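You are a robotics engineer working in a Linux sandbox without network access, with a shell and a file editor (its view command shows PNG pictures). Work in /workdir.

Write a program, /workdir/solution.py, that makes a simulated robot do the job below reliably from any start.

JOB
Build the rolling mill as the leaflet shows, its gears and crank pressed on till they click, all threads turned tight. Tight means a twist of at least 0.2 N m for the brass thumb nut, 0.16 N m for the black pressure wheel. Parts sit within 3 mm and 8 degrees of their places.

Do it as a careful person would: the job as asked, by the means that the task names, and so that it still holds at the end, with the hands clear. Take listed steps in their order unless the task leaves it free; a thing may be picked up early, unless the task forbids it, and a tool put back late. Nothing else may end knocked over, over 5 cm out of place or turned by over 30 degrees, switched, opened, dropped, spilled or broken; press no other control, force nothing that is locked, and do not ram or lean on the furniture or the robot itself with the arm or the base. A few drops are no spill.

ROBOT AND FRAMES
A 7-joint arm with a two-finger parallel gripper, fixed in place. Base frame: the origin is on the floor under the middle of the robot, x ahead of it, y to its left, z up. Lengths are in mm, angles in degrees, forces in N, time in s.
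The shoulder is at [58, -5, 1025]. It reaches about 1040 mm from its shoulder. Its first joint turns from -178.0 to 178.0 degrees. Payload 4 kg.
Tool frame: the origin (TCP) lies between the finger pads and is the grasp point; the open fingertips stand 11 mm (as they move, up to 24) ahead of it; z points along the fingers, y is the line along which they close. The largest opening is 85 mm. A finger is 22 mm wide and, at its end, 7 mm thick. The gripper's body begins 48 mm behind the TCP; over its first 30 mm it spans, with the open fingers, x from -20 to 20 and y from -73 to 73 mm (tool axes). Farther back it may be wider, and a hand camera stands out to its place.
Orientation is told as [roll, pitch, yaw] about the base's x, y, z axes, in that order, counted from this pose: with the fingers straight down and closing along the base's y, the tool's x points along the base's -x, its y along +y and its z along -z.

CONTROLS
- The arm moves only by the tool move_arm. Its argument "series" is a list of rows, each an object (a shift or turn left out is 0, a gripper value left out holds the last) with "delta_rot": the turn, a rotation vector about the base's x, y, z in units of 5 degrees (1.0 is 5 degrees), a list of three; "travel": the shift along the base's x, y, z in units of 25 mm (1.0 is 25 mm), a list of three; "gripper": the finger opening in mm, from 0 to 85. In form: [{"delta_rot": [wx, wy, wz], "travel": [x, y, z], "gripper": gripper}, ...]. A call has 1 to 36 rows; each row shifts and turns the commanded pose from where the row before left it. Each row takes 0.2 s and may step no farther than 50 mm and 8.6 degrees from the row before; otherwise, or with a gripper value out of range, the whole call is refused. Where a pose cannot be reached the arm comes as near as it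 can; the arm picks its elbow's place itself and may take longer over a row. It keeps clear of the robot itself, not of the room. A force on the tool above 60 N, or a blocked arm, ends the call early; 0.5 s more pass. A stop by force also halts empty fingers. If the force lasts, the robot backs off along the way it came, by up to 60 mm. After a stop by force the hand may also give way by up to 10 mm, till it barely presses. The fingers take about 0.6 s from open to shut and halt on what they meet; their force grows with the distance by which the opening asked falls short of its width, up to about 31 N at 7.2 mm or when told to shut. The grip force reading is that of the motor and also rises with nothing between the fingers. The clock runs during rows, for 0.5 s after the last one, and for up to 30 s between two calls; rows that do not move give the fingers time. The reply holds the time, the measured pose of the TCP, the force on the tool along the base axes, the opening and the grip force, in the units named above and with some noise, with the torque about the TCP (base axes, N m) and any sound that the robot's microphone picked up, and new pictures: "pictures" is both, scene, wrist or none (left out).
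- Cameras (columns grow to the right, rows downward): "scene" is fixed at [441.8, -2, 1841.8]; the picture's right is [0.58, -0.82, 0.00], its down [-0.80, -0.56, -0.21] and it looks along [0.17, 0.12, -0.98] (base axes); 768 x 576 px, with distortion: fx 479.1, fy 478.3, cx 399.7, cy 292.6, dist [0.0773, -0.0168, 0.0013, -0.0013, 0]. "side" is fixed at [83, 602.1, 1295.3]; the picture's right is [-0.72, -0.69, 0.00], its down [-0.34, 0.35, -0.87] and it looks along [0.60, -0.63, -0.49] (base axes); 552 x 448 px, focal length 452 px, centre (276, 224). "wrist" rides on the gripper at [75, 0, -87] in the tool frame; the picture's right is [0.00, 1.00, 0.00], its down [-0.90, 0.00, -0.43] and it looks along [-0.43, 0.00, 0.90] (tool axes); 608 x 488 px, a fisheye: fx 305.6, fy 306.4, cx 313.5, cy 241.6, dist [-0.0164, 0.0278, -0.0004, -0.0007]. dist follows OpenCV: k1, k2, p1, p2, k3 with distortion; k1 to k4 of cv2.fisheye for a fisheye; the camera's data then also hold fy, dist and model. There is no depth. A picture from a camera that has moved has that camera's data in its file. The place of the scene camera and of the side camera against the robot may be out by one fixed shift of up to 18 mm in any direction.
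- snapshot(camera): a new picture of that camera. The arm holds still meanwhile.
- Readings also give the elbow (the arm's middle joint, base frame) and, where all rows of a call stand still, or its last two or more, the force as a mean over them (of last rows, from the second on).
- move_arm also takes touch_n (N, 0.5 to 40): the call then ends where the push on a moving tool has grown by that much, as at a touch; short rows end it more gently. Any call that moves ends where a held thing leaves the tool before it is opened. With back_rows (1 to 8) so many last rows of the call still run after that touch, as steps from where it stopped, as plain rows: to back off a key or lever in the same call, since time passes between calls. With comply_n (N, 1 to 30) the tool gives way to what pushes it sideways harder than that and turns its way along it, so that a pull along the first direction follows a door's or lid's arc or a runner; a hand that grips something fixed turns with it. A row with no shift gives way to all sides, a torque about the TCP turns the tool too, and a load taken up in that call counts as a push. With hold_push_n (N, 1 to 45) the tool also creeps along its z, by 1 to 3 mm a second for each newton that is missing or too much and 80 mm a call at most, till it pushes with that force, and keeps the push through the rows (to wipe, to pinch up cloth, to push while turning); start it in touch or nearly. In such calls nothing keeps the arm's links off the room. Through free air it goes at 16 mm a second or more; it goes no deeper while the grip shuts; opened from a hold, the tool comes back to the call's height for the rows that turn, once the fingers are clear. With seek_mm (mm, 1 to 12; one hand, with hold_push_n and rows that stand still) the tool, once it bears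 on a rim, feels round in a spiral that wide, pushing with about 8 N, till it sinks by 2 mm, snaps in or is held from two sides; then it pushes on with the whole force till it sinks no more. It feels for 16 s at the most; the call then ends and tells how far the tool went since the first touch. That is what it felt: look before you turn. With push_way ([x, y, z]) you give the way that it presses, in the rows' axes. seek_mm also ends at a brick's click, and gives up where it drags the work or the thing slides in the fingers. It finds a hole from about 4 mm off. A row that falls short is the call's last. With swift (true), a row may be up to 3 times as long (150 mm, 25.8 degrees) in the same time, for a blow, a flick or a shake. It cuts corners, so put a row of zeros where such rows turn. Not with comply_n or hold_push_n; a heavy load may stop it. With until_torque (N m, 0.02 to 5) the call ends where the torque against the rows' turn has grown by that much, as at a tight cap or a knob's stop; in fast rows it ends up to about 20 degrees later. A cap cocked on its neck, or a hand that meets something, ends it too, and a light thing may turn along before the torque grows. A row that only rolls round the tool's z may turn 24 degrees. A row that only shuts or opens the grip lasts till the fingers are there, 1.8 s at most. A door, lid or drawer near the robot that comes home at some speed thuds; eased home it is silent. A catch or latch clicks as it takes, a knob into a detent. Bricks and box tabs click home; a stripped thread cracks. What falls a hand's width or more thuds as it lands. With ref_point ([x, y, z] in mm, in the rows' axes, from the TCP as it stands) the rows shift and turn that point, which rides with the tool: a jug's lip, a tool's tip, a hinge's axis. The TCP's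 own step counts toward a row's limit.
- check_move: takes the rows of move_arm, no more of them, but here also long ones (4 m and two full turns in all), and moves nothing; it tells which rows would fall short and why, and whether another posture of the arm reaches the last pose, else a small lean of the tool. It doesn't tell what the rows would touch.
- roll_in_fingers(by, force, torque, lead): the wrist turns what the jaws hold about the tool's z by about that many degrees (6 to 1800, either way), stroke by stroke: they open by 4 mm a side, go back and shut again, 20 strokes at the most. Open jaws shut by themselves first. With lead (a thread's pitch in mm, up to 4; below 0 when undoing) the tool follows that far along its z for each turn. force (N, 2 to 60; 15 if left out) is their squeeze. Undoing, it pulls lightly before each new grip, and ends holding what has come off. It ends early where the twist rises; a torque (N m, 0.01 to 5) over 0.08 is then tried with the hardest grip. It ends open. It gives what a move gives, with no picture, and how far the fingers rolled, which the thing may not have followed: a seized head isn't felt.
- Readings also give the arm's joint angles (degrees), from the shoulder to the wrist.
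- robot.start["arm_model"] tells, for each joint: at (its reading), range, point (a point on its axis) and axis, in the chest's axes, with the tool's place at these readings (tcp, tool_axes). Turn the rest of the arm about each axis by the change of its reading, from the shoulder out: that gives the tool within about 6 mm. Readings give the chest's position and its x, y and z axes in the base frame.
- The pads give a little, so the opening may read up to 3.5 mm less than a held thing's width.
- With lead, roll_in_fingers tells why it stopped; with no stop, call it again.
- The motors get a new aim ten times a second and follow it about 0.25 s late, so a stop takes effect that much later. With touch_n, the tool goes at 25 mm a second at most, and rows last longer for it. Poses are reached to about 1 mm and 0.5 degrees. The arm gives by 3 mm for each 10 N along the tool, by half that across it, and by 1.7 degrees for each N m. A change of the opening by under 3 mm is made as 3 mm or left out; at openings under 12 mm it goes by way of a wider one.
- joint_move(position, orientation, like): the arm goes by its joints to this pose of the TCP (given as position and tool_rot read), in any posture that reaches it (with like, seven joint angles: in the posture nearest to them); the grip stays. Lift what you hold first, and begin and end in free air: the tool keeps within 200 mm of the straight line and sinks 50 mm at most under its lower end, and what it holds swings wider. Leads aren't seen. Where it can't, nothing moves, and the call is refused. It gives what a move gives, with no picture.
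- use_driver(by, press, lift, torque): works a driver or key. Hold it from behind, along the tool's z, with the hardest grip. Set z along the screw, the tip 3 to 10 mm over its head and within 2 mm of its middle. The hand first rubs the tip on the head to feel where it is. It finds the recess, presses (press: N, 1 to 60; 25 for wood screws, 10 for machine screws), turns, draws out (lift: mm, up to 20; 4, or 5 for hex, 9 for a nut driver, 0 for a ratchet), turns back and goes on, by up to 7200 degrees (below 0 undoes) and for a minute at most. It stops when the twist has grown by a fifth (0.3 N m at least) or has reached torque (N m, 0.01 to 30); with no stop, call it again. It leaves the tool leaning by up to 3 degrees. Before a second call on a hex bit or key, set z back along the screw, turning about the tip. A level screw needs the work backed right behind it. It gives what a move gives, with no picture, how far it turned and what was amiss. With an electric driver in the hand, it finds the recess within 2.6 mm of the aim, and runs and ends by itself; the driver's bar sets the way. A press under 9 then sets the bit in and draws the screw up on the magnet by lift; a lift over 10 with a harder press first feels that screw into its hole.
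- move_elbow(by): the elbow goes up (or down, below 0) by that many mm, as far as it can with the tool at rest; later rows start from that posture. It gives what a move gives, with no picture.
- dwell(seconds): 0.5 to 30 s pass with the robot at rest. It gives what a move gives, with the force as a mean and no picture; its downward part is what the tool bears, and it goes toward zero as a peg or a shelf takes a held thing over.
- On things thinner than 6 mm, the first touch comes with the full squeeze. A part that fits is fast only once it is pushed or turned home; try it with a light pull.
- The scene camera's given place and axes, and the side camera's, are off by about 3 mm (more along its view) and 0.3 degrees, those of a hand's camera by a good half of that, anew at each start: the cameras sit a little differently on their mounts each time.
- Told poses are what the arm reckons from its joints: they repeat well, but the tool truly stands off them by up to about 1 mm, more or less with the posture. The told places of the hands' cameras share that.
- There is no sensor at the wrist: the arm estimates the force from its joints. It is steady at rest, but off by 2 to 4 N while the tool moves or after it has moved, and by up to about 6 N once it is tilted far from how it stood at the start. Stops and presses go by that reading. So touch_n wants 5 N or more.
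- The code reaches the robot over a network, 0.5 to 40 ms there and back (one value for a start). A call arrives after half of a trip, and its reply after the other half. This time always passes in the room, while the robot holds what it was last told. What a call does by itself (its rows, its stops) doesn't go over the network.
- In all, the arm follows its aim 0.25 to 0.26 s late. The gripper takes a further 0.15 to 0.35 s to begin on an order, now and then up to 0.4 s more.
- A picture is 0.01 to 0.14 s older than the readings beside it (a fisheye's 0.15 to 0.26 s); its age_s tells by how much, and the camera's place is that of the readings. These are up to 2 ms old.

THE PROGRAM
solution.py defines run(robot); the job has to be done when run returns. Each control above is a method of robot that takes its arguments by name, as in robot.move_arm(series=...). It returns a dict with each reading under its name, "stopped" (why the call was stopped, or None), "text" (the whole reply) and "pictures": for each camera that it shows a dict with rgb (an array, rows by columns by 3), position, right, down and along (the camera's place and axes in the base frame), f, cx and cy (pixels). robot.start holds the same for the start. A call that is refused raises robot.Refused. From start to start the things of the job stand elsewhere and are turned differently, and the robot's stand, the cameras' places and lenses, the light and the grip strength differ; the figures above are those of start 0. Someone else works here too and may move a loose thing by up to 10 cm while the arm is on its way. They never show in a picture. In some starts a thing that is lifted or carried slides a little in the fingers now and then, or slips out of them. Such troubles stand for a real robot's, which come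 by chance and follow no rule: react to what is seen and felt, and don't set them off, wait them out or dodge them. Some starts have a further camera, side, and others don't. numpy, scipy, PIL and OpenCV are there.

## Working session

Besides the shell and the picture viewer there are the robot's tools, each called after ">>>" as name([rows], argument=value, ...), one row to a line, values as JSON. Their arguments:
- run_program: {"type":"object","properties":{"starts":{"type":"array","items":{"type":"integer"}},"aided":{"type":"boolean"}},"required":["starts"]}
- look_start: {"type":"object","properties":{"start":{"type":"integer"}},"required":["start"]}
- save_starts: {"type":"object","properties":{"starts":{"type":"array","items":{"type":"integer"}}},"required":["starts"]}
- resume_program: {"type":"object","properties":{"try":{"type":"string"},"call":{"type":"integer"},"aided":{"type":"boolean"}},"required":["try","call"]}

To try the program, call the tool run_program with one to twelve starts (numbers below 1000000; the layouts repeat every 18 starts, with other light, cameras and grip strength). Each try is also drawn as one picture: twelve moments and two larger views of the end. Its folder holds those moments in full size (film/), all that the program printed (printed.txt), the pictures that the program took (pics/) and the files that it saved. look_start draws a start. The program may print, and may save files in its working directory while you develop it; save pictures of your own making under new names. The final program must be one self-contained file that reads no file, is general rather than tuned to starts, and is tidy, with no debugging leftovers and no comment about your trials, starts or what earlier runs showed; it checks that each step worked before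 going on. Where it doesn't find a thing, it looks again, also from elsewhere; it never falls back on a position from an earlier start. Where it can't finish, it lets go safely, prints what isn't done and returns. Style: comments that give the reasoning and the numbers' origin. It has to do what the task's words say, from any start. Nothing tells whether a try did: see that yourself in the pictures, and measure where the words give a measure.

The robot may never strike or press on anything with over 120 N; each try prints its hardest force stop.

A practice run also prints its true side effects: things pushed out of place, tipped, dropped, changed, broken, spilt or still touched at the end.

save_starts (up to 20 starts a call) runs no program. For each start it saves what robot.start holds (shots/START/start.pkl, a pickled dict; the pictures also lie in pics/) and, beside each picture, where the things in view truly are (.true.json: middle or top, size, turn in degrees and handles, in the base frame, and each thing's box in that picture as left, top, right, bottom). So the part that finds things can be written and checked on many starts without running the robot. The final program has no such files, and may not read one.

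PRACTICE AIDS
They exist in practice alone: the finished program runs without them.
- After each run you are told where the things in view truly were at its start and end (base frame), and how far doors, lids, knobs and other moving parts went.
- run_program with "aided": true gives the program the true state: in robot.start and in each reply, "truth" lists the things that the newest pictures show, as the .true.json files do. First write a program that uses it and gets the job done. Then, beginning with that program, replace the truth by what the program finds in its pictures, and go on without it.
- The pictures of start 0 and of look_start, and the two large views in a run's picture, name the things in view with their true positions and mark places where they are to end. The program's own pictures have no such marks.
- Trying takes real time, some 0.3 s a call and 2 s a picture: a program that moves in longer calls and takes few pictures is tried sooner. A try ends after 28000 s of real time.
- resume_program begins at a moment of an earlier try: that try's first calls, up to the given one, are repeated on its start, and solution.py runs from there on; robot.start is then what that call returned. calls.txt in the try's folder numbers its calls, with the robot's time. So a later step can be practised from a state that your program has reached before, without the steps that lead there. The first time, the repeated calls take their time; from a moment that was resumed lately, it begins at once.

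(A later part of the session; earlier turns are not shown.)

```bash
cd /workdir; cat src/50_bench.py
```

```text
# ---------------------------------------------------------------- finding things

def tint(logs):
    """Brightness, red over green and green over blue from the logarithms of R, G and B."""
    return np.stack([logs[..., 1], logs[..., 0] - logs[..., 1], logs[..., 1] - logs[..., 2]], -1)


def best(matches):
    return max(matches, key=lambda match: match[0], default=(0, None))


class Bench:
    """What is known of the table top, the mill and the things round it."""

    def __init__(self, mill):
        self.mill = mill
        self.things, self.stands = [], []
        self.area = Box((-330, 530), (-240, 400), 1e3)      # until the table's edges are seen
        self.leaflet = mill @ shift(0, 140, 0)
        self.wood = None

    @property
    def level(self):
        return self.mill[2, 3]

    def solids(self, *but):
        return [(FRAME, self.mill)] + [(t.shape, t.pose) for t in self.things if t not in but]

    def colours(self, view):
        """Each pixel's colour class. Colours are taken relative to the wood nearby, which takes
        out the light's and the camera's cast; the bounds lie midway between the materials."""
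        if not hasattr(view, "colours"):
            tints = tint(2 * np.log(view.image))
            if self.wood is None:
                ring = [self.mill @ turn(Z, angle) @ [radius, 0, 0, 1]
                        for angle in range(0, 360, 5) for radius in (110, 130, 150)]
                pixels = view.project(np.array(ring)[:, :3])
                self.wood = np.median(sample(tints, pixels[view.within(pixels)]), 0)
            small = tints[::4, ::4]
            wooden = view.open_pixels[::4, ::4] & (norm((small - self.wood) / [1.5, 0.08, 0.13]) < 1)
            wooden = wooden.astype(np.float32)[..., None].repeat(3, 2)
            sums, counts = (sum(w * cv2.GaussianBlur(m, (0, 0), s) for s, w in ((7, 1), (30, 0.02)))
                            for m in (wooden * small, wooden))
            view.tints = tints - cv2.resize((sums + 1e-5 * self.wood) / (counts + 1e-5), tints.shape[1::-1])
            light, red, yellow = view.tints.transpose(2, 0, 1)
            # Where yellow metal mirrors the lamp, the sensor's red is full and the tint is lost.
            burnt = (view.rgb[..., 0] > 248) & (view.rgb[..., 2] < 0.85 * view.rgb[..., 1])
            view.colours = np.select(
                [(red < -0.33) & ~burnt, (red > 0.35) & (red > yellow),
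                 (light < -0.9) & (yellow < 0.2) | (light < -0.25) & (red + yellow < -0.2),
                 (red + yellow < -0.25) & ~burnt, (yellow - 2.5 * red > 0.15) & (yellow > 0.25),
                 (red > 0.05) & (yellow > 0.1), (light > 0.28) & ((yellow > -0.1) | burnt), abs(light) < 0.4],
                range(OTHER), OTHER).astype(np.uint8)
        return view.colours

    def painted(self, view, kind):
        """The mask of the pixels that have a kind's colours; dark steel may pass for black."""
        also = {RED: BLACK, STEEL: BLACK, BLACK: STEEL, BRASS: GLARE, BRONZE: GLARE}.get(kind.colour)
        return (self.colours(view) == kind.colour) | (self.colours(view) == also)

    def unexplained(self, view, kind=None):
        """The pixels that no known thing accounts for. With a kind, only the things count that
        could be taken for it, so that it is also found on top of others."""
        solids = self.solids() if kind is None else [(FRAME if kind is PLATE else FITTINGS, self.mill)] + [
            (t.shape, t.pose) for t in self.things if t.kind.family == kind.family]
        return view.open_pixels & ~grow(np.any([view.cover(shape, pose) for shape, pose in solids], 0), 2)

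    def table_pixels(self, view):
        if not hasattr(view, "table"):
            pixels = np.indices(view.rgb.shape[:2])[::-1, 1::3, 1::3].transpose(1, 2, 0)
            table = self.on_table(view.on_level(pixels, self.level), 3) & (view.rays(pixels)[..., 2] < -0.3)
            view.table = cv2.resize(table.astype(np.uint8), view.rgb.shape[1::-1]) > 0
        return view.table

    def overlap(self, view, kind, pose, free):
        """The share of its outline that has its colour, less the share of a band round it that has."""
        inside, painted = view.cover(kind.shape, pose), self.painted(view, kind)
        band = grow(inside, 4) & ~grow(inside, 1) & free & self.table_pixels(view)
        inside = ~grow(~inside, 1)
        if (inside & free).sum() <= 0.4 * inside.sum() or not band.any():
            return None
        spilt = painted & (self.colours(view) != BLACK) if kind.colour == STEEL else painted
        share = painted[inside & free].mean() - spilt[band].mean()
        if kind.colour == BRONZE:
            # The two bearings differ in where their notch is, so the face opposite has to look even.
            back, out = (20, 1) if kind is UPPER else (0, -1)
            if out * unit(apply(inv(pose), view.eye))[2] > 0.5:
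                light = sample(view.tints, view.project(apply(pose, [[0, y, back] for y in range(-10, 11)])))
                share -= np.clip(4 * (light[:, 0].std() - 0.03), 0, 0.4)
        if kind in (LONG, SHORT):
            # The rollers' polished flanks mirror the wood; what tells them apart is where they end.
            changes = []
            for end, out in ((kind.shape.lo[0], -1), (kind.shape.hi[0], 1)):
                points = apply(pose, [[[end + s * out * d, 0, 0] for d in range(5, 13)] for s in SIDES])
                if view.marked(free, points).mean(1).min() < 0.5:
                    return None
                before, beyond = view.marked(grow(spilt & free, 1), points).mean(1)
                changes.append(before - beyond * view.marked(view.table, points[1]).all())
            share = 0.5 * share + 0.7 * min(changes)
        return share

    def presence(self, view, thing):
        """The share of a thing that shows its colour where it should be, or None if it is hidden."""
        points = in_sight(view, thing.shape, thing.pose, thing.shape.core, self.solids(thing))
        if len(points) > 0.1 * len(thing.shape.core):
            return view.marked(self.painted(view, thing.kind), apply(thing.pose, points)).mean()

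    def audit(self, view):
        """Strikes off the loose parts that a picture shows to be gone, and returns them."""
        near = [t for t in self.things if t.loose and t.kind in PARTS and self.remoteness(view, t.middle) < 330]
        shares = [self.presence(view, thing) for thing in near]
        print('   audit', [(t.kind.name, round(s, 2)) for t, s in zip(near, shares) if s is not None and s < 0.7]) #DEV
        gone = [thing for thing, share in zip(near, shares) if share is not None and share < 0.3]
        self.things = [thing for thing in self.things if thing not in gone]
        return gone

    def blobs(self, view, free):
        """Patches of the parts' colours on the table: (colour, middle of what they show, pixels)."""
        for colour in range(GLARE):
            mask = np.isin(self.colours(view), [colour] + [GLARE] * (colour in (BRASS, BRONZE)))
            mask = (mask & free & self.table_pixels(view)).astype(np.uint8)
            mask = grow(cv2.morphologyEx(mask, cv2.MORPH_OPEN, np.ones((5, 5))), 1)
            count, labels, stats, centres = cv2.connectedComponentsWithStats(mask.astype(np.uint8))
            for k in range(1, count):
                point = view.on_level(centres[k], self.level + 15)
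                area = stats[k, cv2.CC_STAT_AREA] * (norm(point - view.eye) / view.f[0]) ** 2
                # The least that a part shows is the crank handle's end, 170 square mm.
                if 130 < area < 20000 and norm(point - view.eye) < 600:
                    yield colour, point, np.nonzero(labels == k)

    def on_table(self, points, margin=0.0):
        """Which points lie over the table, short of its edges and of the leaflet."""
        inside = self.area.distance(apply(inv(self.mill), points)) < -margin
        behind = Box(225, (0, 1e3), 1e3).distance(apply(inv(self.leaflet), points)) < margin
        return inside & ~behind

    def map_table(self, views):
        """Finds the table's edges and the leaflet's foot from where the views show bare wood."""
        grid = np.stack(np.meshgrid(np.arange(-600.0, 800, 4), np.arange(-400.0, 700, 4), 0), -1)[:, :, 0]
        seen, wooden = np.zeros((2,) + grid.shape[:2])
        for view in views:
            points = apply(self.mill, grid)
            masks = np.dstack([self.unexplained(view), self.colours(view) == WOOD]).astype(np.float32)
            free, wood = (sample(masks, view.project(points)) > 0.5).transpose(2, 0, 1)
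            free &= unit(view.eye - points)[..., 2] > 0.5
            seen, wooden = seen + free, wooden + (free & wood)
        labels, _ = ndimage.label(ndimage.binary_opening(wooden > 0.2 * seen, iterations=2))
        top = labels == np.argmax(np.bincount(labels[labels > 0]))
        lo, hi = np.percentile(grid[top], (0.2, 99.8), axis=0)
        self.area = Box((lo[0] - 2, hi[0] + 2), (lo[1] - 2, hi[1] + 2), 1e3)
        # The leaflet hides a stretch of the table that is wider than any part, 140 mm.
        hidden = ~top & (self.area.distance(grid * [1, 0, 1]) < 0) & (grid[..., 1] > 80)
        hidden = cv2.morphologyEx(hidden.astype(np.uint8), cv2.MORPH_OPEN, np.ones((35, 35))) > 0
        columns = np.flatnonzero(hidden.any(0))
        rim = grid[hidden.argmax(0)[columns], columns]
        lines = [shift(point) @ turn(Z, yaw) for point in rim[::3] for yaw in range(-30, 31)
                 if abs(point[0]) < 150]
        foot = max(lines, key=lambda line: (abs(apply(inv(line), rim)[:, 1]) < 4).sum())
        along, off, _ = apply(inv(foot), grid[~top & (self.area.distance(grid) < 0)]).T
        along = along[abs(off - 12) < 6]
        middle = max(range(-200, 200, 4), key=lambda x: (abs(along - x) < 210).sum())
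        self.leaflet = self.mill @ foot @ shift(middle, 0, 0)

    def find_block(self, views):
        """The wooden block has the table's colour, but shows two dark holes 64 mm apart."""
        found = []
        for view in views:
            light = np.where(self.colours(view) >= BRONZE, view.tints[..., 0], 0).astype(np.float32)
            dark = (cv2.medianBlur(cv2.GaussianBlur(light, (0, 0), 5), 5) - cv2.GaussianBlur(light, (0, 0), 1.5))
            peaks = (dark == cv2.dilate(dark, np.ones((9, 9)))) & (dark > 0.15) & self.unexplained(view)
            holes = [view.on_level(pixel[::-1], self.level + 15) for pixel in np.argwhere(peaks)]
            holes = [hole for hole in holes if self.on_table(hole) and norm(hole - view.eye) < 480]
            for a, b in itertools.combinations(holes, 2):
                if abs(norm(a - b) - 64) < 3:
                    pose = shift((a + b) / 2 - 15 * Z) @ turn(Z, heading(a - b))
                    found.append(fit_pose([view], BLOCK.shape, pose, [3, 3, 0, 0, 0, 3]))
        pose, score = max(found, key=lambda entry: entry[1], default=(None, 0))
        if score > 0.4:
            self.things.append(Thing(BLOCK, pose))

    def loose(self, kind):
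        return [thing for thing in self.things if thing.kind is kind and thing.loose]

    def missing(self):
        return [kind for kind in PARTS if sum(t.kind is kind for t in self.things) < kind.count]

    def take_stock(self, views):
        """Names the parts that plainly lie as they were laid out. The second round is for the
        kinds whose patch first went to a like one, the third for the rollers, which score less."""
        for kinds, least in ((PARTS, 1.35), (PARTS, 1.35), ((LONG, SHORT), 1.15)):
            options = [(kind, kind.rests[0]) for kind in self.missing() if kind in kinds]
            if not options:
                break
            free = {view: self.unexplained(view) for view in views}
            patches = [(view, *blob) for view in views for blob in self.blobs(view, free[view])]
            new, tried = [], []
            for view, colour, point, pixels in sorted(patches, key=lambda p: self.remoteness(p[0], p[2])):
                if free[view][pixels].mean() < 0.45 or sum(c == colour and norm(p - point) < 25 for c, p in tried) > 1:
                    continue
                tried.append((colour, point))
                near = sorted((v for v in views if v is not view and self.remoteness(v, point) < 520),
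                              key=lambda v: self.remoteness(v, point))
                score, thing = best(match for kind, rest in options if kind.colour == colour
                                    for match in self.resting([view] + near[:1], free, kind, rest, point))
                if score > least:
                    new.append((score, thing))
                    free = {v: mask & ~grow(v.cover(thing.shape, thing.pose), 2) for v, mask in free.items()}
            for score, thing in sorted(new, key=lambda entry: -entry[0]):
                if thing.kind in self.missing():
                    self.things.append(thing)
                    print('   found', thing.kind.name, apply(inv(self.mill), thing.middle), round(score, 2)) #DEV

    def remoteness(self, view, point):
        """A point's distance from the camera, with more added the less is seen of its surroundings."""
        if not hasattr(view, "clear"):
            view.clear = view.open_pixels & ~view.cover(FRAME, self.mill)
        ring = [point + 30 * turn(Z, angle)[:3, 0] for angle in range(0, 360, 45)]
        return norm(point - view.eye) + 400 * (1 - view.marked(view.clear, ring).mean())

    def match(self, views, free, kind, pose, spread):
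        """(score, thing) for a part fitted to the views from a first guess of its pose.

        The score adds the shares of matching edges and colour: about 1.6 for the right part,
        and 1.3 for a toothed one seen so near that its teeth show.
        """
        pose, edges = fit_pose(views, kind.shape, pose, spread, self.solids())
        shares = [self.overlap(view, kind, pose, free[view]) for view in views]
        score = edges + np.mean([share for share in shares if share is not None] or [0])
        possible = self.on_table(pose[:3, 3], -10) and apply(pose, kind.shape.points)[:, 2].min() > self.level - 4
        return score * possible, Thing(kind, pose)

    def resting(self, views, free, kind, rest, point):
        """The matches for a part that lies in a rest on the table, where the first view shows a point."""
        view = views[0]
        # Of the crank, the patch is its red handle; of a roller, its body.
        seen = kind.shape.hulls[2 if kind in (CRANK, WHEEL) else 0].mean(0)
        middle = view.on_level(view.project(point), self.level + apply(rest, seen)[2])
        poses = [shift(middle) @ turn(Z, yaw) @ shift(-apply(rest, seen)) @ rest
                 for yaw in kind.yaws(rest, 15 if kind.shape.radius < 40 else 6)]
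        possible = grow(self.painted(view, kind), int(7 * view.f[0] / norm(middle - view.eye))) | ~free[view]
        poses = [p for p in poses if view.marked(possible, apply(p, kind.shape.points[::5])).mean() > 0.7]
        poses = search(view, kind.shape, poses, 6 + 0.35 * kind.shape.radius, free[view])[:2]
        poses += [pose @ turn(Z, 180) for pose in poses if kind in (LONG, SHORT)]
        return [self.match(views, free, kind, pose, [5, 5, 0, 0, 0, 8]) for pose in poses]

    def votes(self, views, kind, points):
        """For each point, the views that show a kind's colour there, less those that see through it."""
        rows, votes = np.c_[points, np.arange(len(points))], np.zeros(len(points))
        around = Shape([Box(*zip(points.min(0) - 1, points.max(0) + 1))], step=50)
        for view in views:
            painted = self.painted(view, kind)
            votes += view.marked(painted & self.unexplained(view, kind), points)
            bare = in_sight(view, around, np.eye(4), rows[~view.marked(painted, points)], self.solids())
            votes[bare[:, 3].astype(int)] -= 1
        taken = np.any([shape.distance(apply(inv(pose), points)) < -1 for shape, pose in self.solids()], 0)
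        return np.where(taken | (points[:, 2] < self.level - 1), -len(views), votes)

    def leads(self, views):
        """(kind, point) for the patches in the views that may be missing parts, at any height."""
        for kind, view in itertools.product(self.missing(), views):
            for colour, point, _ in self.blobs(view, self.unexplained(view, kind)):
                if colour == kind.colour:
                    ray = np.array([view.on_level(view.project(point), self.level + z) for z in range(4, 160, 4)])
                    votes = self.votes(views, kind, ray)
                    if votes.max() > 0:
                        yield kind, ray[votes == votes.max()][:8].mean(0)

    def lying_anyhow(self, views, free, kind, point):
        """The matches for a part near a point that may lean on something or lie on top of it.
        Random poses are jostled till they keep within its outline in each view and fill it."""
        shape, rng = kind.shape, np.random.default_rng(0)
        step = (shape.radius + 20) / 25
        grid = point + step * (np.indices((51, 51, 51)).reshape(3, -1).T - 25)
        votes = self.votes(views, kind, grid).reshape(51, 51, 51)
        labels, _ = ndimage.label(votes == votes.max())
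        sizes = np.bincount(labels.ravel(), np.exp(-(norm(grid - point) / 15) ** 2))
        body = grid[labels.ravel() == 1 + np.argmax(sizes[1:])]
        votes = ndimage.gaussian_filter(ndimage.maximum_filter(votes, 3), 0.7)
        normals = []
        for view in views:
            rays = unit(body - view.eye)
            for angle in range(0, 360, 30):
                out = (lean_to(rays.mean(0)) @ turn(Z, angle))[:3, 0]
                grazing = rays[np.argmax(rays @ out)]
                normals.append(unit(out - (out @ grazing) * grazing))
        normals = np.array(normals)
        outline = (normals @ body.T).max(1)
        points = rng.permutation(shape.points)[:200] - shape.middle
        turns = Rotation.random(1000, random_state=0).as_matrix()
        places, worth = np.tile(body.mean(0), (1000, 1)), np.full(1000, -np.inf)
        for size in np.geomspace(0.2, 0.02, 90):
            new_turns = Rotation.from_rotvec(rng.normal(0, size, places.shape)).as_matrix() @ turns
            new_places = places + rng.normal(0, 0.4 * size * shape.radius, places.shape)
            moved = new_turns @ points.T + new_places[..., None]
            cells = (moved.swapaxes(0, 1) - point[:, None, None]) / step + 25
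            new = (ndimage.map_coordinates(votes, cells, order=1, mode="nearest").mean(1)
                   - 0.5 * np.clip((outline - (normals @ moved).max(2)) / step, 0, 4).mean(1))
            up = new > worth
            turns[up], places[up], worth[up] = new_turns[up], new_places[up], new[up]
            keep = np.argsort(-worth)[:max(120, len(worth) * 24 // 25)]
            turns, places, worth = turns[keep], places[keep], worth[keep]
        poses = []
        for axes, place in zip(turns, places):
            pose = shift(place - axes @ shape.middle)
            pose[:3, :3] = axes
            if len(poses) < 10 and all(kind.turned(pose, other) > 15 for other in poses):
                poses.append(pose)
        spread = [5, 5, 5, 10, 10, 10]
        poses = [fit_pose(views, shape, pose, spread, self.solids(), (6, 4))[0] for pose in poses]
        return [self.match(views, free, kind, pose, spread) for pose in poses]

    def make_out(self, views, kind, point):
        """The best match for a part in close views of a point; a plain rest is given the benefit."""
        free = {view: self.unexplained(view, kind) for view in views}
        score, thing = best(self.lying_anyhow(views, free, kind, point))
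        found = [(score - 0.1, thing)]
        for rest in kind.rests:
            found += self.resting(views, free, kind, rest, point)
            # Also the rest that is nearest to the free pose.
            pose = min(thing.pose @ twins(kind), key=lambda p: angle_between(p[2, :3], rest[2, :3]))
            pose = nudge(pose @ shift(kind.shape.middle), np.r_[0, 0, 0, turn_between(lean_to(-(pose @ inv(rest))[:3, 2]), AS_IS)])
            pose[2, 3] = self.level + apply(rest, kind.shape.middle)[2]
            found.append(self.match(views, free, kind, pose @ shift(-kind.shape.middle), [5, 5, 0, 0, 0, 8]))
        print('   make_out', kind.name, [(round(float(s), 2), round(angle_between(Z, t.pose[:3, 2])), round(t.middle[2] - self.level)) for s, t in found[:1] + sorted(found[1:], key=lambda e: -e[0])[:4]]) #DEV
        return best(found)
```

```bash
cd /workdir; cat src/60_plan.py src/65_steps.py
```

```text
# ---------------------------------------------------------------- planning grips

def rims(height, width, lowest=None, yaws=range(0, 180, 15), x=0.0):
    return [(shift(x, 0, height) @ turn(Z, yaw), width, lowest) for yaw in yaws]


# Where a kind can be gripped: (a pose in its axes whose y is the closing line, the width there,
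# the least height in that pose's axes for the pads). The blocks keep their lower ends free for
# the slot; the steel tables are also taken off centre, since the columns flank their inner half.
HANDLES = {
    LOWER: rims(12.5, 15, -2.5, [90]) + rims(10, 15, None, [90]) + rims(10, 28.8, None, [0]),
    SPACER: rims(26, 15, -7, [90]) + rims(17.5, 15, None, [90]) + rims(17.5, 28.8, None, [0]),
    LONG: rims(0, 34, -8, [0]),
    TABLE: rims(5, 43.8, None, [0]) + [(shift(0, y, 5) @ turn(Z, 90), 44, None) for y in (0, 12, 17, 21)],
    PLATE: rims(14, 26, -4),
    NUT: rims(10.5, 24.4, -7, [0]) + rims(10.5, 24.4, None, [0]) + [(shift(0, 0, 8) @ turn(X, 90), 16, None)],
    WHEEL: rims(38, 25.6, -5.5, [0]) + rims(26, 35.8, None, [0])
    + [(shift(0, 0, 17) @ OVER, 15.2, -4), (shift(0, 0, 22.2) @ turn(X, -90), 44.4, None)],
    TEE: rims(22, 16, -12.5, (-15, 0, 15)) + rims(4, 48) + rims(31.6, 52, -15, [90]),
    BRASS_GEAR: [(turn(Y, 90), 34.4, -6.5)],
    CRANK: rims(8, 19.8) + rims(26, 15.6, -14, range(0, 180, 30), x=39),
}
HANDLES.update({UPPER: HANDLES[LOWER], SHORT: HANDLES[LONG], BLACK_GEAR: HANDLES[BRASS_GEAR]})
PLAY = 6            # by how much the fingers open to let go of a part in the mill
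STEEPEST = 60       # leaning further, the hand's body would touch the table
FLOOR_GAP = 0.9     # the tool lands within about that of its aim


class Grip:
    """The tool's pose in a part's axes, the part's width there, and how poor a hold that is.
    A rough grip takes the part by its corners, so that it turns as the fingers shut."""

    def __init__(self, pose, width, cost, rough=False):
        self.pose, self.width, self.cost, self.rough = pose, width, cost, rough


# One carry: the part's pose in the turn that suits the grip, where to, and whether that is its goal.
Leg = collections.namedtuple("Leg", "cost thing grip pose to last", defaults=[None] * 4)


@functools.cache
def grips(kind):
    """All ways to hold a kind. For each handle and lean, the pads are set where they cover the
    most of it while they clear the table under it, or under it in two rests for turning it over."""
    flips = kind.twins + ([] if kind.axis is None else [turn(kind.axis, 180)])
    offsets = np.array([[x, 0, z] for x in np.arange(-9.0, 10) for z in np.arange(-12, 6, 0.5)])
    rests = [shift(0, 0, -kind.stand.hi[2])] + kind.rests[1:] if kind.stand else kind.rests
    found = []
    for handle, width, lowest in HANDLES[kind]:
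        face = np.array([[x, width / 2 - 0.25, z] for x in range(-20, 21) for z in range(-20, 21)])
        face = face[kind.shape.distance(apply(handle, face)) < 0] * [1, 0, 1]
        corners = np.array(list(itertools.product((-11, 11), (-width / 2 - 12, width / 2 + 12), [0])))
        for lean in range(-180, 180, 5):
            leaning = handle @ turn(Y, lean)
            floors = [(rest @ flip @ leaning)[2] for rest in rests for flip in flips]
            floors = [floor for floor in floors if angle_between(floor[:3], Z) < STEEPEST + 1]
            if not floors:
                continue
            points = apply(turn(Y, -lean), face) - offsets[:, None]
            covered = (abs(points[..., 0]) < 10.1) & (points[..., 2] > 0.4)
            weights = (covered / np.maximum(covered.sum(1, keepdims=True), 1))[..., None]
            # How well the pads resist turning grows with the spread of their contact; 4 mm is ample.
            spread = np.sqrt(abs((weights * points ** 2).sum(1) - (weights * points).sum(1) ** 2).sum(1))
            depth = (weights * points).sum(1)[:, 2]
            cost = (0.6 * np.maximum(0, 4 - spread) + 0.15 * np.maximum(0, 7 - depth)
                    + abs(offsets - [0, 0, -8]) @ [0.1, 0, 0.02])
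            tips = offsets[:, None] + corners
            if lowest is not None:
                cost[apply(turn(Y, lean), tips)[..., 2].min(1) < lowest] = np.inf
            cost[spread < 1.1] = np.inf
            clear = [(tips @ floor[:3] + floor[3]).min(1) >= FLOOR_GAP for floor in floors]
            choices = [np.where(a & b, cost, np.inf) for a in clear for b in clear]
            for best in {np.argmin(choice) for choice in choices if choice.min() < np.inf}:
                for flip in (0, 180):
                    pose = leaning @ shift(offsets[best] + tip_reach(width) * Z) @ turn(Z, flip) @ FINGERS_DOWN
                    if gap(hand_shape(width + 3), pose, kind.shape, np.eye(4)) > 0.7:
                        found.append(Grip(pose, width, cost[best]))
    return found


@functools.cache
def grip_arrays(kind):
    ways = grips(kind)
    return np.array([grip.pose for grip in ways]), np.array([hand_shape(grip.width).corners for grip in ways])


@functools.cache
def twins(kind):
    """The turns that leave a kind looking the same."""
    spins = [np.eye(4)] if kind.axis is None else [turn(kind.axis, angle) for angle in range(0, 360, 15)]
    return np.array([twin @ spin for twin in kind.twins for spin in spins])


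def gap(a, pose_a, b, pose_b, enough=30.0):
    """About the least distance between two shapes, or enough if it is more."""
    least = enough
    for one, other, change in ((a, b, inv(pose_b) @ pose_a), (b, a, inv(pose_a) @ pose_b)):
        points = apply(change, one.points)
        points = points[((points > other.lo - enough) & (points < other.hi + enough)).all(1)]
        if len(points):
            least = min(least, other.distance(points).min())
    return least


class Planner:
    """Chooses how to take a part to its goal: at once, or by way of free places on the table
    where it is beyond upright reach, hemmed in, or lying the wrong way for its last grip."""

    # The A3 leaflet leans back by 28 degrees on a prop of its own width.
    LEAFLET = Shape([Box(215, (-8, 150), (0, 300))], step=25)

    def __init__(self, arm, bench):
        self.arm, self.bench = arm, bench

    def room(self, shape, pose, *but, enough=6.0):
        """How near a shape comes to the things, the leaflet and the wall at the table's right."""
        bench, back = self.bench, inv(pose)
        solids = bench.solids(*but) + bench.stands + [(self.LEAFLET, bench.leaflet @ turn(X, -28))]
        distances = shape.distance(apply(back, [apply(place, other.middle) for other, place in solids]))
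        least = min(enough, bench.area.hi[0] - 6 - apply(inv(bench.mill) @ pose, shape.points)[:, 0].max())
        for (other, place), distance in zip(solids, distances):
            if least > 0 and distance < other.radius + least:
                least = gap(shape, pose, other, place, least)
        return least

    def opening(self, tool, width, thing, plays=(16, 9), way=Z):
        """The first opening, with so much play, that has room on its way to a grip, and that room."""
        for play in plays:
            room = 6
            for step in (0, 15, 30):
                if room > 0:
                    room = self.room(hand_shape(width + play), shift(step * way) @ tool, thing, enough=room)
            if room >= 3:
                break
        return width + play, room

    def spots(self, thing):
        """The places with the most room round them, in bands of distance from the shoulder."""
        bench, area = self.bench, self.bench.area
        points = apply(bench.mill, [[x, y, 0] for x in np.arange(area.lo[0], area.hi[0] - 70, 12)
                                    for y in np.arange(area.lo[1], 200, 12)])
        points = points[bench.on_table(points, thing.shape.radius + 35)]
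        room = np.full(len(points), 70.0)
        for shape, pose in bench.solids(thing) + bench.stands:
            flat = norm((points[:, None] - apply(pose, shape.points[::7]))[..., :2]).min(1)
            room = np.minimum(room, flat - (30 if shape is FRAME else 0) - thing.shape.radius)
        merit = room - 0.03 * norm(points - thing.middle)
        bands = (norm((points - self.arm.shoulder)[:, :2]) // 70).astype(int)
        best = [np.argmax(np.where(bands == band, merit, -np.inf)) for band in range(5, 12) if band in bands]
        return [(points[k], (70 - merit[k]) / 40) for k in best if room[k] > 8]

    def lay_bys(self, thing):
        """The poses in which a part can be put down on the way, each with its cost."""
        kind = thing.kind
        rests = kind.rests[1:] if kind.stand else kind.rests[:1 if thing.pose[2, 2] > 0.99 else None]
        for rest, (spot, cost) in itertools.product(rests, self.spots(thing)):
            centred = shift(apply(rest, kind.shape.middle) * [-1, -1, 0]) @ rest
            # A wheel stands on the tip of its screw, where it easily topples.
            shaky = kind is WHEEL and rest is kind.rests[0]
            for yaw in kind.yaws(rest, 20):
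                yield shift(spot) @ turn(Z, yaw) @ centred, cost / 2 + 2 * shaky

    def reach_costs(self, kind, pose):
        """For each of a part's twins and grips, what it costs the arm to be there."""
        holds, corners = grip_arrays(kind)
        tools = (pose @ twins(kind))[:, None] @ holds
        lean = np.degrees(np.arccos(np.clip(-tools[..., 2, 2], -1, 1)))
        t, g = np.nonzero(lean < STEEPEST + 1)
        height = (corners[g] @ tools[t, g, 2, :3, None]).min((1, 2)) + tools[t, g, 2, 3] - self.bench.level
        t, g = (index[height > FLOOR_GAP - 0.5] for index in (t, g))
        costs = np.full(lean.shape, np.inf, np.float32)
        costs[t, g] = self.arm.strain(tools[t, g]) + lean[t, g] / 40 + abs(self.arm.posture(tools[t, g])[2]) / 300
        return costs

    def route(self, thing, goal, shunned=()):
        """The first leg of the cheapest way to the goal, or to any free place if that is None."""
        kind, ways, spins = thing.kind, grips(thing.kind), twins(thing.kind)
        own = np.array([grip.cost + 2 * shunned.count(grip) for grip in ways])
        places = [thing.pose, thing.pose if goal is None else goal]
        costs, checked = [self.reach_costs(kind, place) for place in places], set()

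        def cheapest(legs):
            """The cost and the (place, twin, grip) chain of the best way in so many legs."""
            table = np.array([cost.min(0) for cost in costs])
            ends = np.arange(len(places)) > 1 if goal is None else np.arange(len(places)) == 1
            while True:
                left = [np.where(ends, 0, np.inf)]
                for _ in range(legs):
                    left.append((table + (table + left[-1][:, None]).min(0) + own).min(1))
                    left[-1][1] = np.inf
                if left[-1][0] == np.inf:
                    return np.inf, None
                chain, place = [], 0
                for after in left[-2::-1]:
                    total = table[place] + own + table + after[:, None]
                    total[0] = np.inf
                    to, g = np.unravel_index(total.argmin(), total.shape)
                    chain, place = chain + [(p, costs[p][:, g].argmin(), g) for p in (place, to)], to
                # Collisions take long to check, so only the best chain's grips are checked.
                if checked.issuperset(chain):
                    return left[-1][0] + 4 * legs, chain
                for p, t, g in set(chain) - checked:
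                    checked.add((p, t, g))
                    leaving = ([PLAY], self.bench.mill[:3, :3] @ unit(APPROACH[kind])) if p == 1 else ()
                    room = self.opening(places[p] @ spins[t] @ ways[g].pose, ways[g].width, thing, *leaving)[1]
                    costs[p][t, g] += np.inf if room < 0.8 else 0.5 * max(0, 4 - room)
                    table[p, g] = costs[p][:, g].min()

        best = cheapest(1)
        if best[0] > 10:
            for place, extra in self.lay_bys(thing):
                places.append(place)
                costs.append(self.reach_costs(kind, place) + extra)
            for legs in [1] if goal is None else [2, 3, 4]:
                if legs == 2 or best[0] == np.inf:
                    best = min(best, cheapest(legs), key=lambda entry: entry[0])
        if best[1] is None:
            return Leg(np.inf, thing)
        (_, first, g), (to, last, _) = best[1][:2]
        self.chain = [(places[p] @ spins[t] @ ways[g].pose, ways[g]) for p, t, g in best[1]]; self.n = len(checked) #DEV
        return Leg(best[0], thing, ways[g], thing.pose @ spins[first], places[to] @ spins[last], to == 1)

    def fish_out(self, thing):
        """The leg to a free place for a part that lies where no proper grip has room."""
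        points, found = apply(thing.pose, thing.shape.points), []
        middles = {tuple(apply(thing.pose, hull.mean(0)).round()) for hull in thing.shape.hulls[:3]}
        for middle, yaw, lean, cant, depth in itertools.product(
                middles, range(0, 360, 15), range(-45, 46, 15), (0, -15, 15), (9, 4)):
            tips = shift(middle) @ turn(Z, yaw) @ turn(Y, lean) @ turn(X, cant) @ FINGERS_DOWN @ shift(0, 0, depth)
            x, y, z = apply(inv(tips), points).T
            y = y[(abs(x) < 12) & (z < 0)]
            if len(y) and 8 < np.ptp(y) < 70:
                tool = tips @ shift(0, (y.min() + y.max()) / 2, -tip_reach(np.ptp(y)))
                low = apply(tool, hand_shape(np.ptp(y)).corners)[:, 2].min() - self.bench.level - 1.5
                if low > -4:
                    tool = shift(0, 0, max(0, -low)) @ tool
                    cost = self.arm.strain(tool) + (abs(lean) + 3 * abs(cant) + 2 * np.ptp(y)) / 60 - depth / 10
                    found.append((cost, tool, np.ptp(y)))
        spots = sorted(self.spots(thing), key=lambda entry: entry[1])
        foot = np.r_[thing.middle[:2], points[:, 2].min()]
        for cost, tool, width in sorted(found, key=lambda entry: entry[0]):
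            if (cost < np.inf and self.opening(tool, width, thing)[1] > 0.8
                    and gap(hand_shape(width + 9), tool, thing.shape, thing.pose) > 1):
                for spot, _ in spots:
                    move = shift(spot) @ turn(Z, self.arm.facing(spot) - self.arm.facing(foot)) @ shift(-foot)
                    if self.arm.strain(move @ tool) < 3 and self.opening(move @ tool, width, thing)[1] > 3:
                        grip = Grip(inv(thing.pose) @ tool, width, cost, rough=True)
                        return Leg(cost, thing, grip, thing.pose, move @ thing.pose, False)
        return Leg(np.inf, thing)


# ---------------------------------------------------------------- the leaflet's steps

LOWER_AXIS, UPPER_AXIS, PLATE_TOP = SILL + 20, SILL + 20 + 35, TOP + 9
STEPS = (
    [(LOWER, shift(s * SLOT, 0, SILL)) for s in SIDES]
    + [(LONG, shift(0, 0, LOWER_AXIS))]
    + [(SPACER, shift(s * SLOT, 0, LOWER_AXIS)) for s in SIDES]
    + [(SHORT, shift(0, 0, UPPER_AXIS))]
    + [(UPPER, shift(s * SLOT, 0, UPPER_AXIS)) for s in SIDES]
    + [(TABLE, shift(0, s * PEG, PEDESTAL)) for s in SIDES]
    + [(PLATE, shift(0, 0, TOP))]
    + [(NUT, shift(s * SLOT, s * STUD, PLATE_TOP)) for s in SIDES]
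    + [(WHEEL, shift(s * SLOT, 0, PLATE_TOP - 11)) for s in SIDES]
    + [(TEE, shift(0, 0, TOP + 18.8)),
       (BRASS_GEAR, shift(60.5, 0, LOWER_AXIS)), (BLACK_GEAR, shift(60.5, 0, UPPER_AXIS)),
       (CRANK, shift(67.5, 0, LOWER_AXIS) @ turn(Y, 90))])

# From where a part is let go to where it hangs 5 mm clear of its slot, pegs, stud or shaft.
APPROACH = {LOWER: 12.5 * Z, UPPER: 12.5 * Z, SPACER: 22 * Z, LONG: 70 * Z, SHORT: 35 * Z, TABLE: 16 * Z,
            PLATE: 30 * Z, NUT: 13.5 * Z, WHEEL: 12 * Z, TEE: 23 * Z,
            BRASS_GEAR: 37 * X, BLACK_GEAR: 20 * X, CRANK: 24 * X}
# Per threaded kind: how far above its seat the thread takes it, the height of the TCP over its
# foot for turning it, and the torque, which is the job's with a good third added.
THREADS = {NUT: (7.5, 28.0, 0.28), WHEEL: (4.0, 56.5, 0.23)}
PITCH = 1.25        # M8


def release_pose(kind, seat):
    """Where a part is let go. The slots are too narrow for the fingers, so a block is put in as
    far as it stands out of them and slides down the rest."""
    if kind in THREADS:
        return shift(0, 0, THREADS[kind][0]) @ seat
    depth = {LOWER: 7.5, UPPER: 7.5, SPACER: 17}.get(kind)
    return seat if depth is None else at(seat, [seat[0, 3], 0, TOP - depth])
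```

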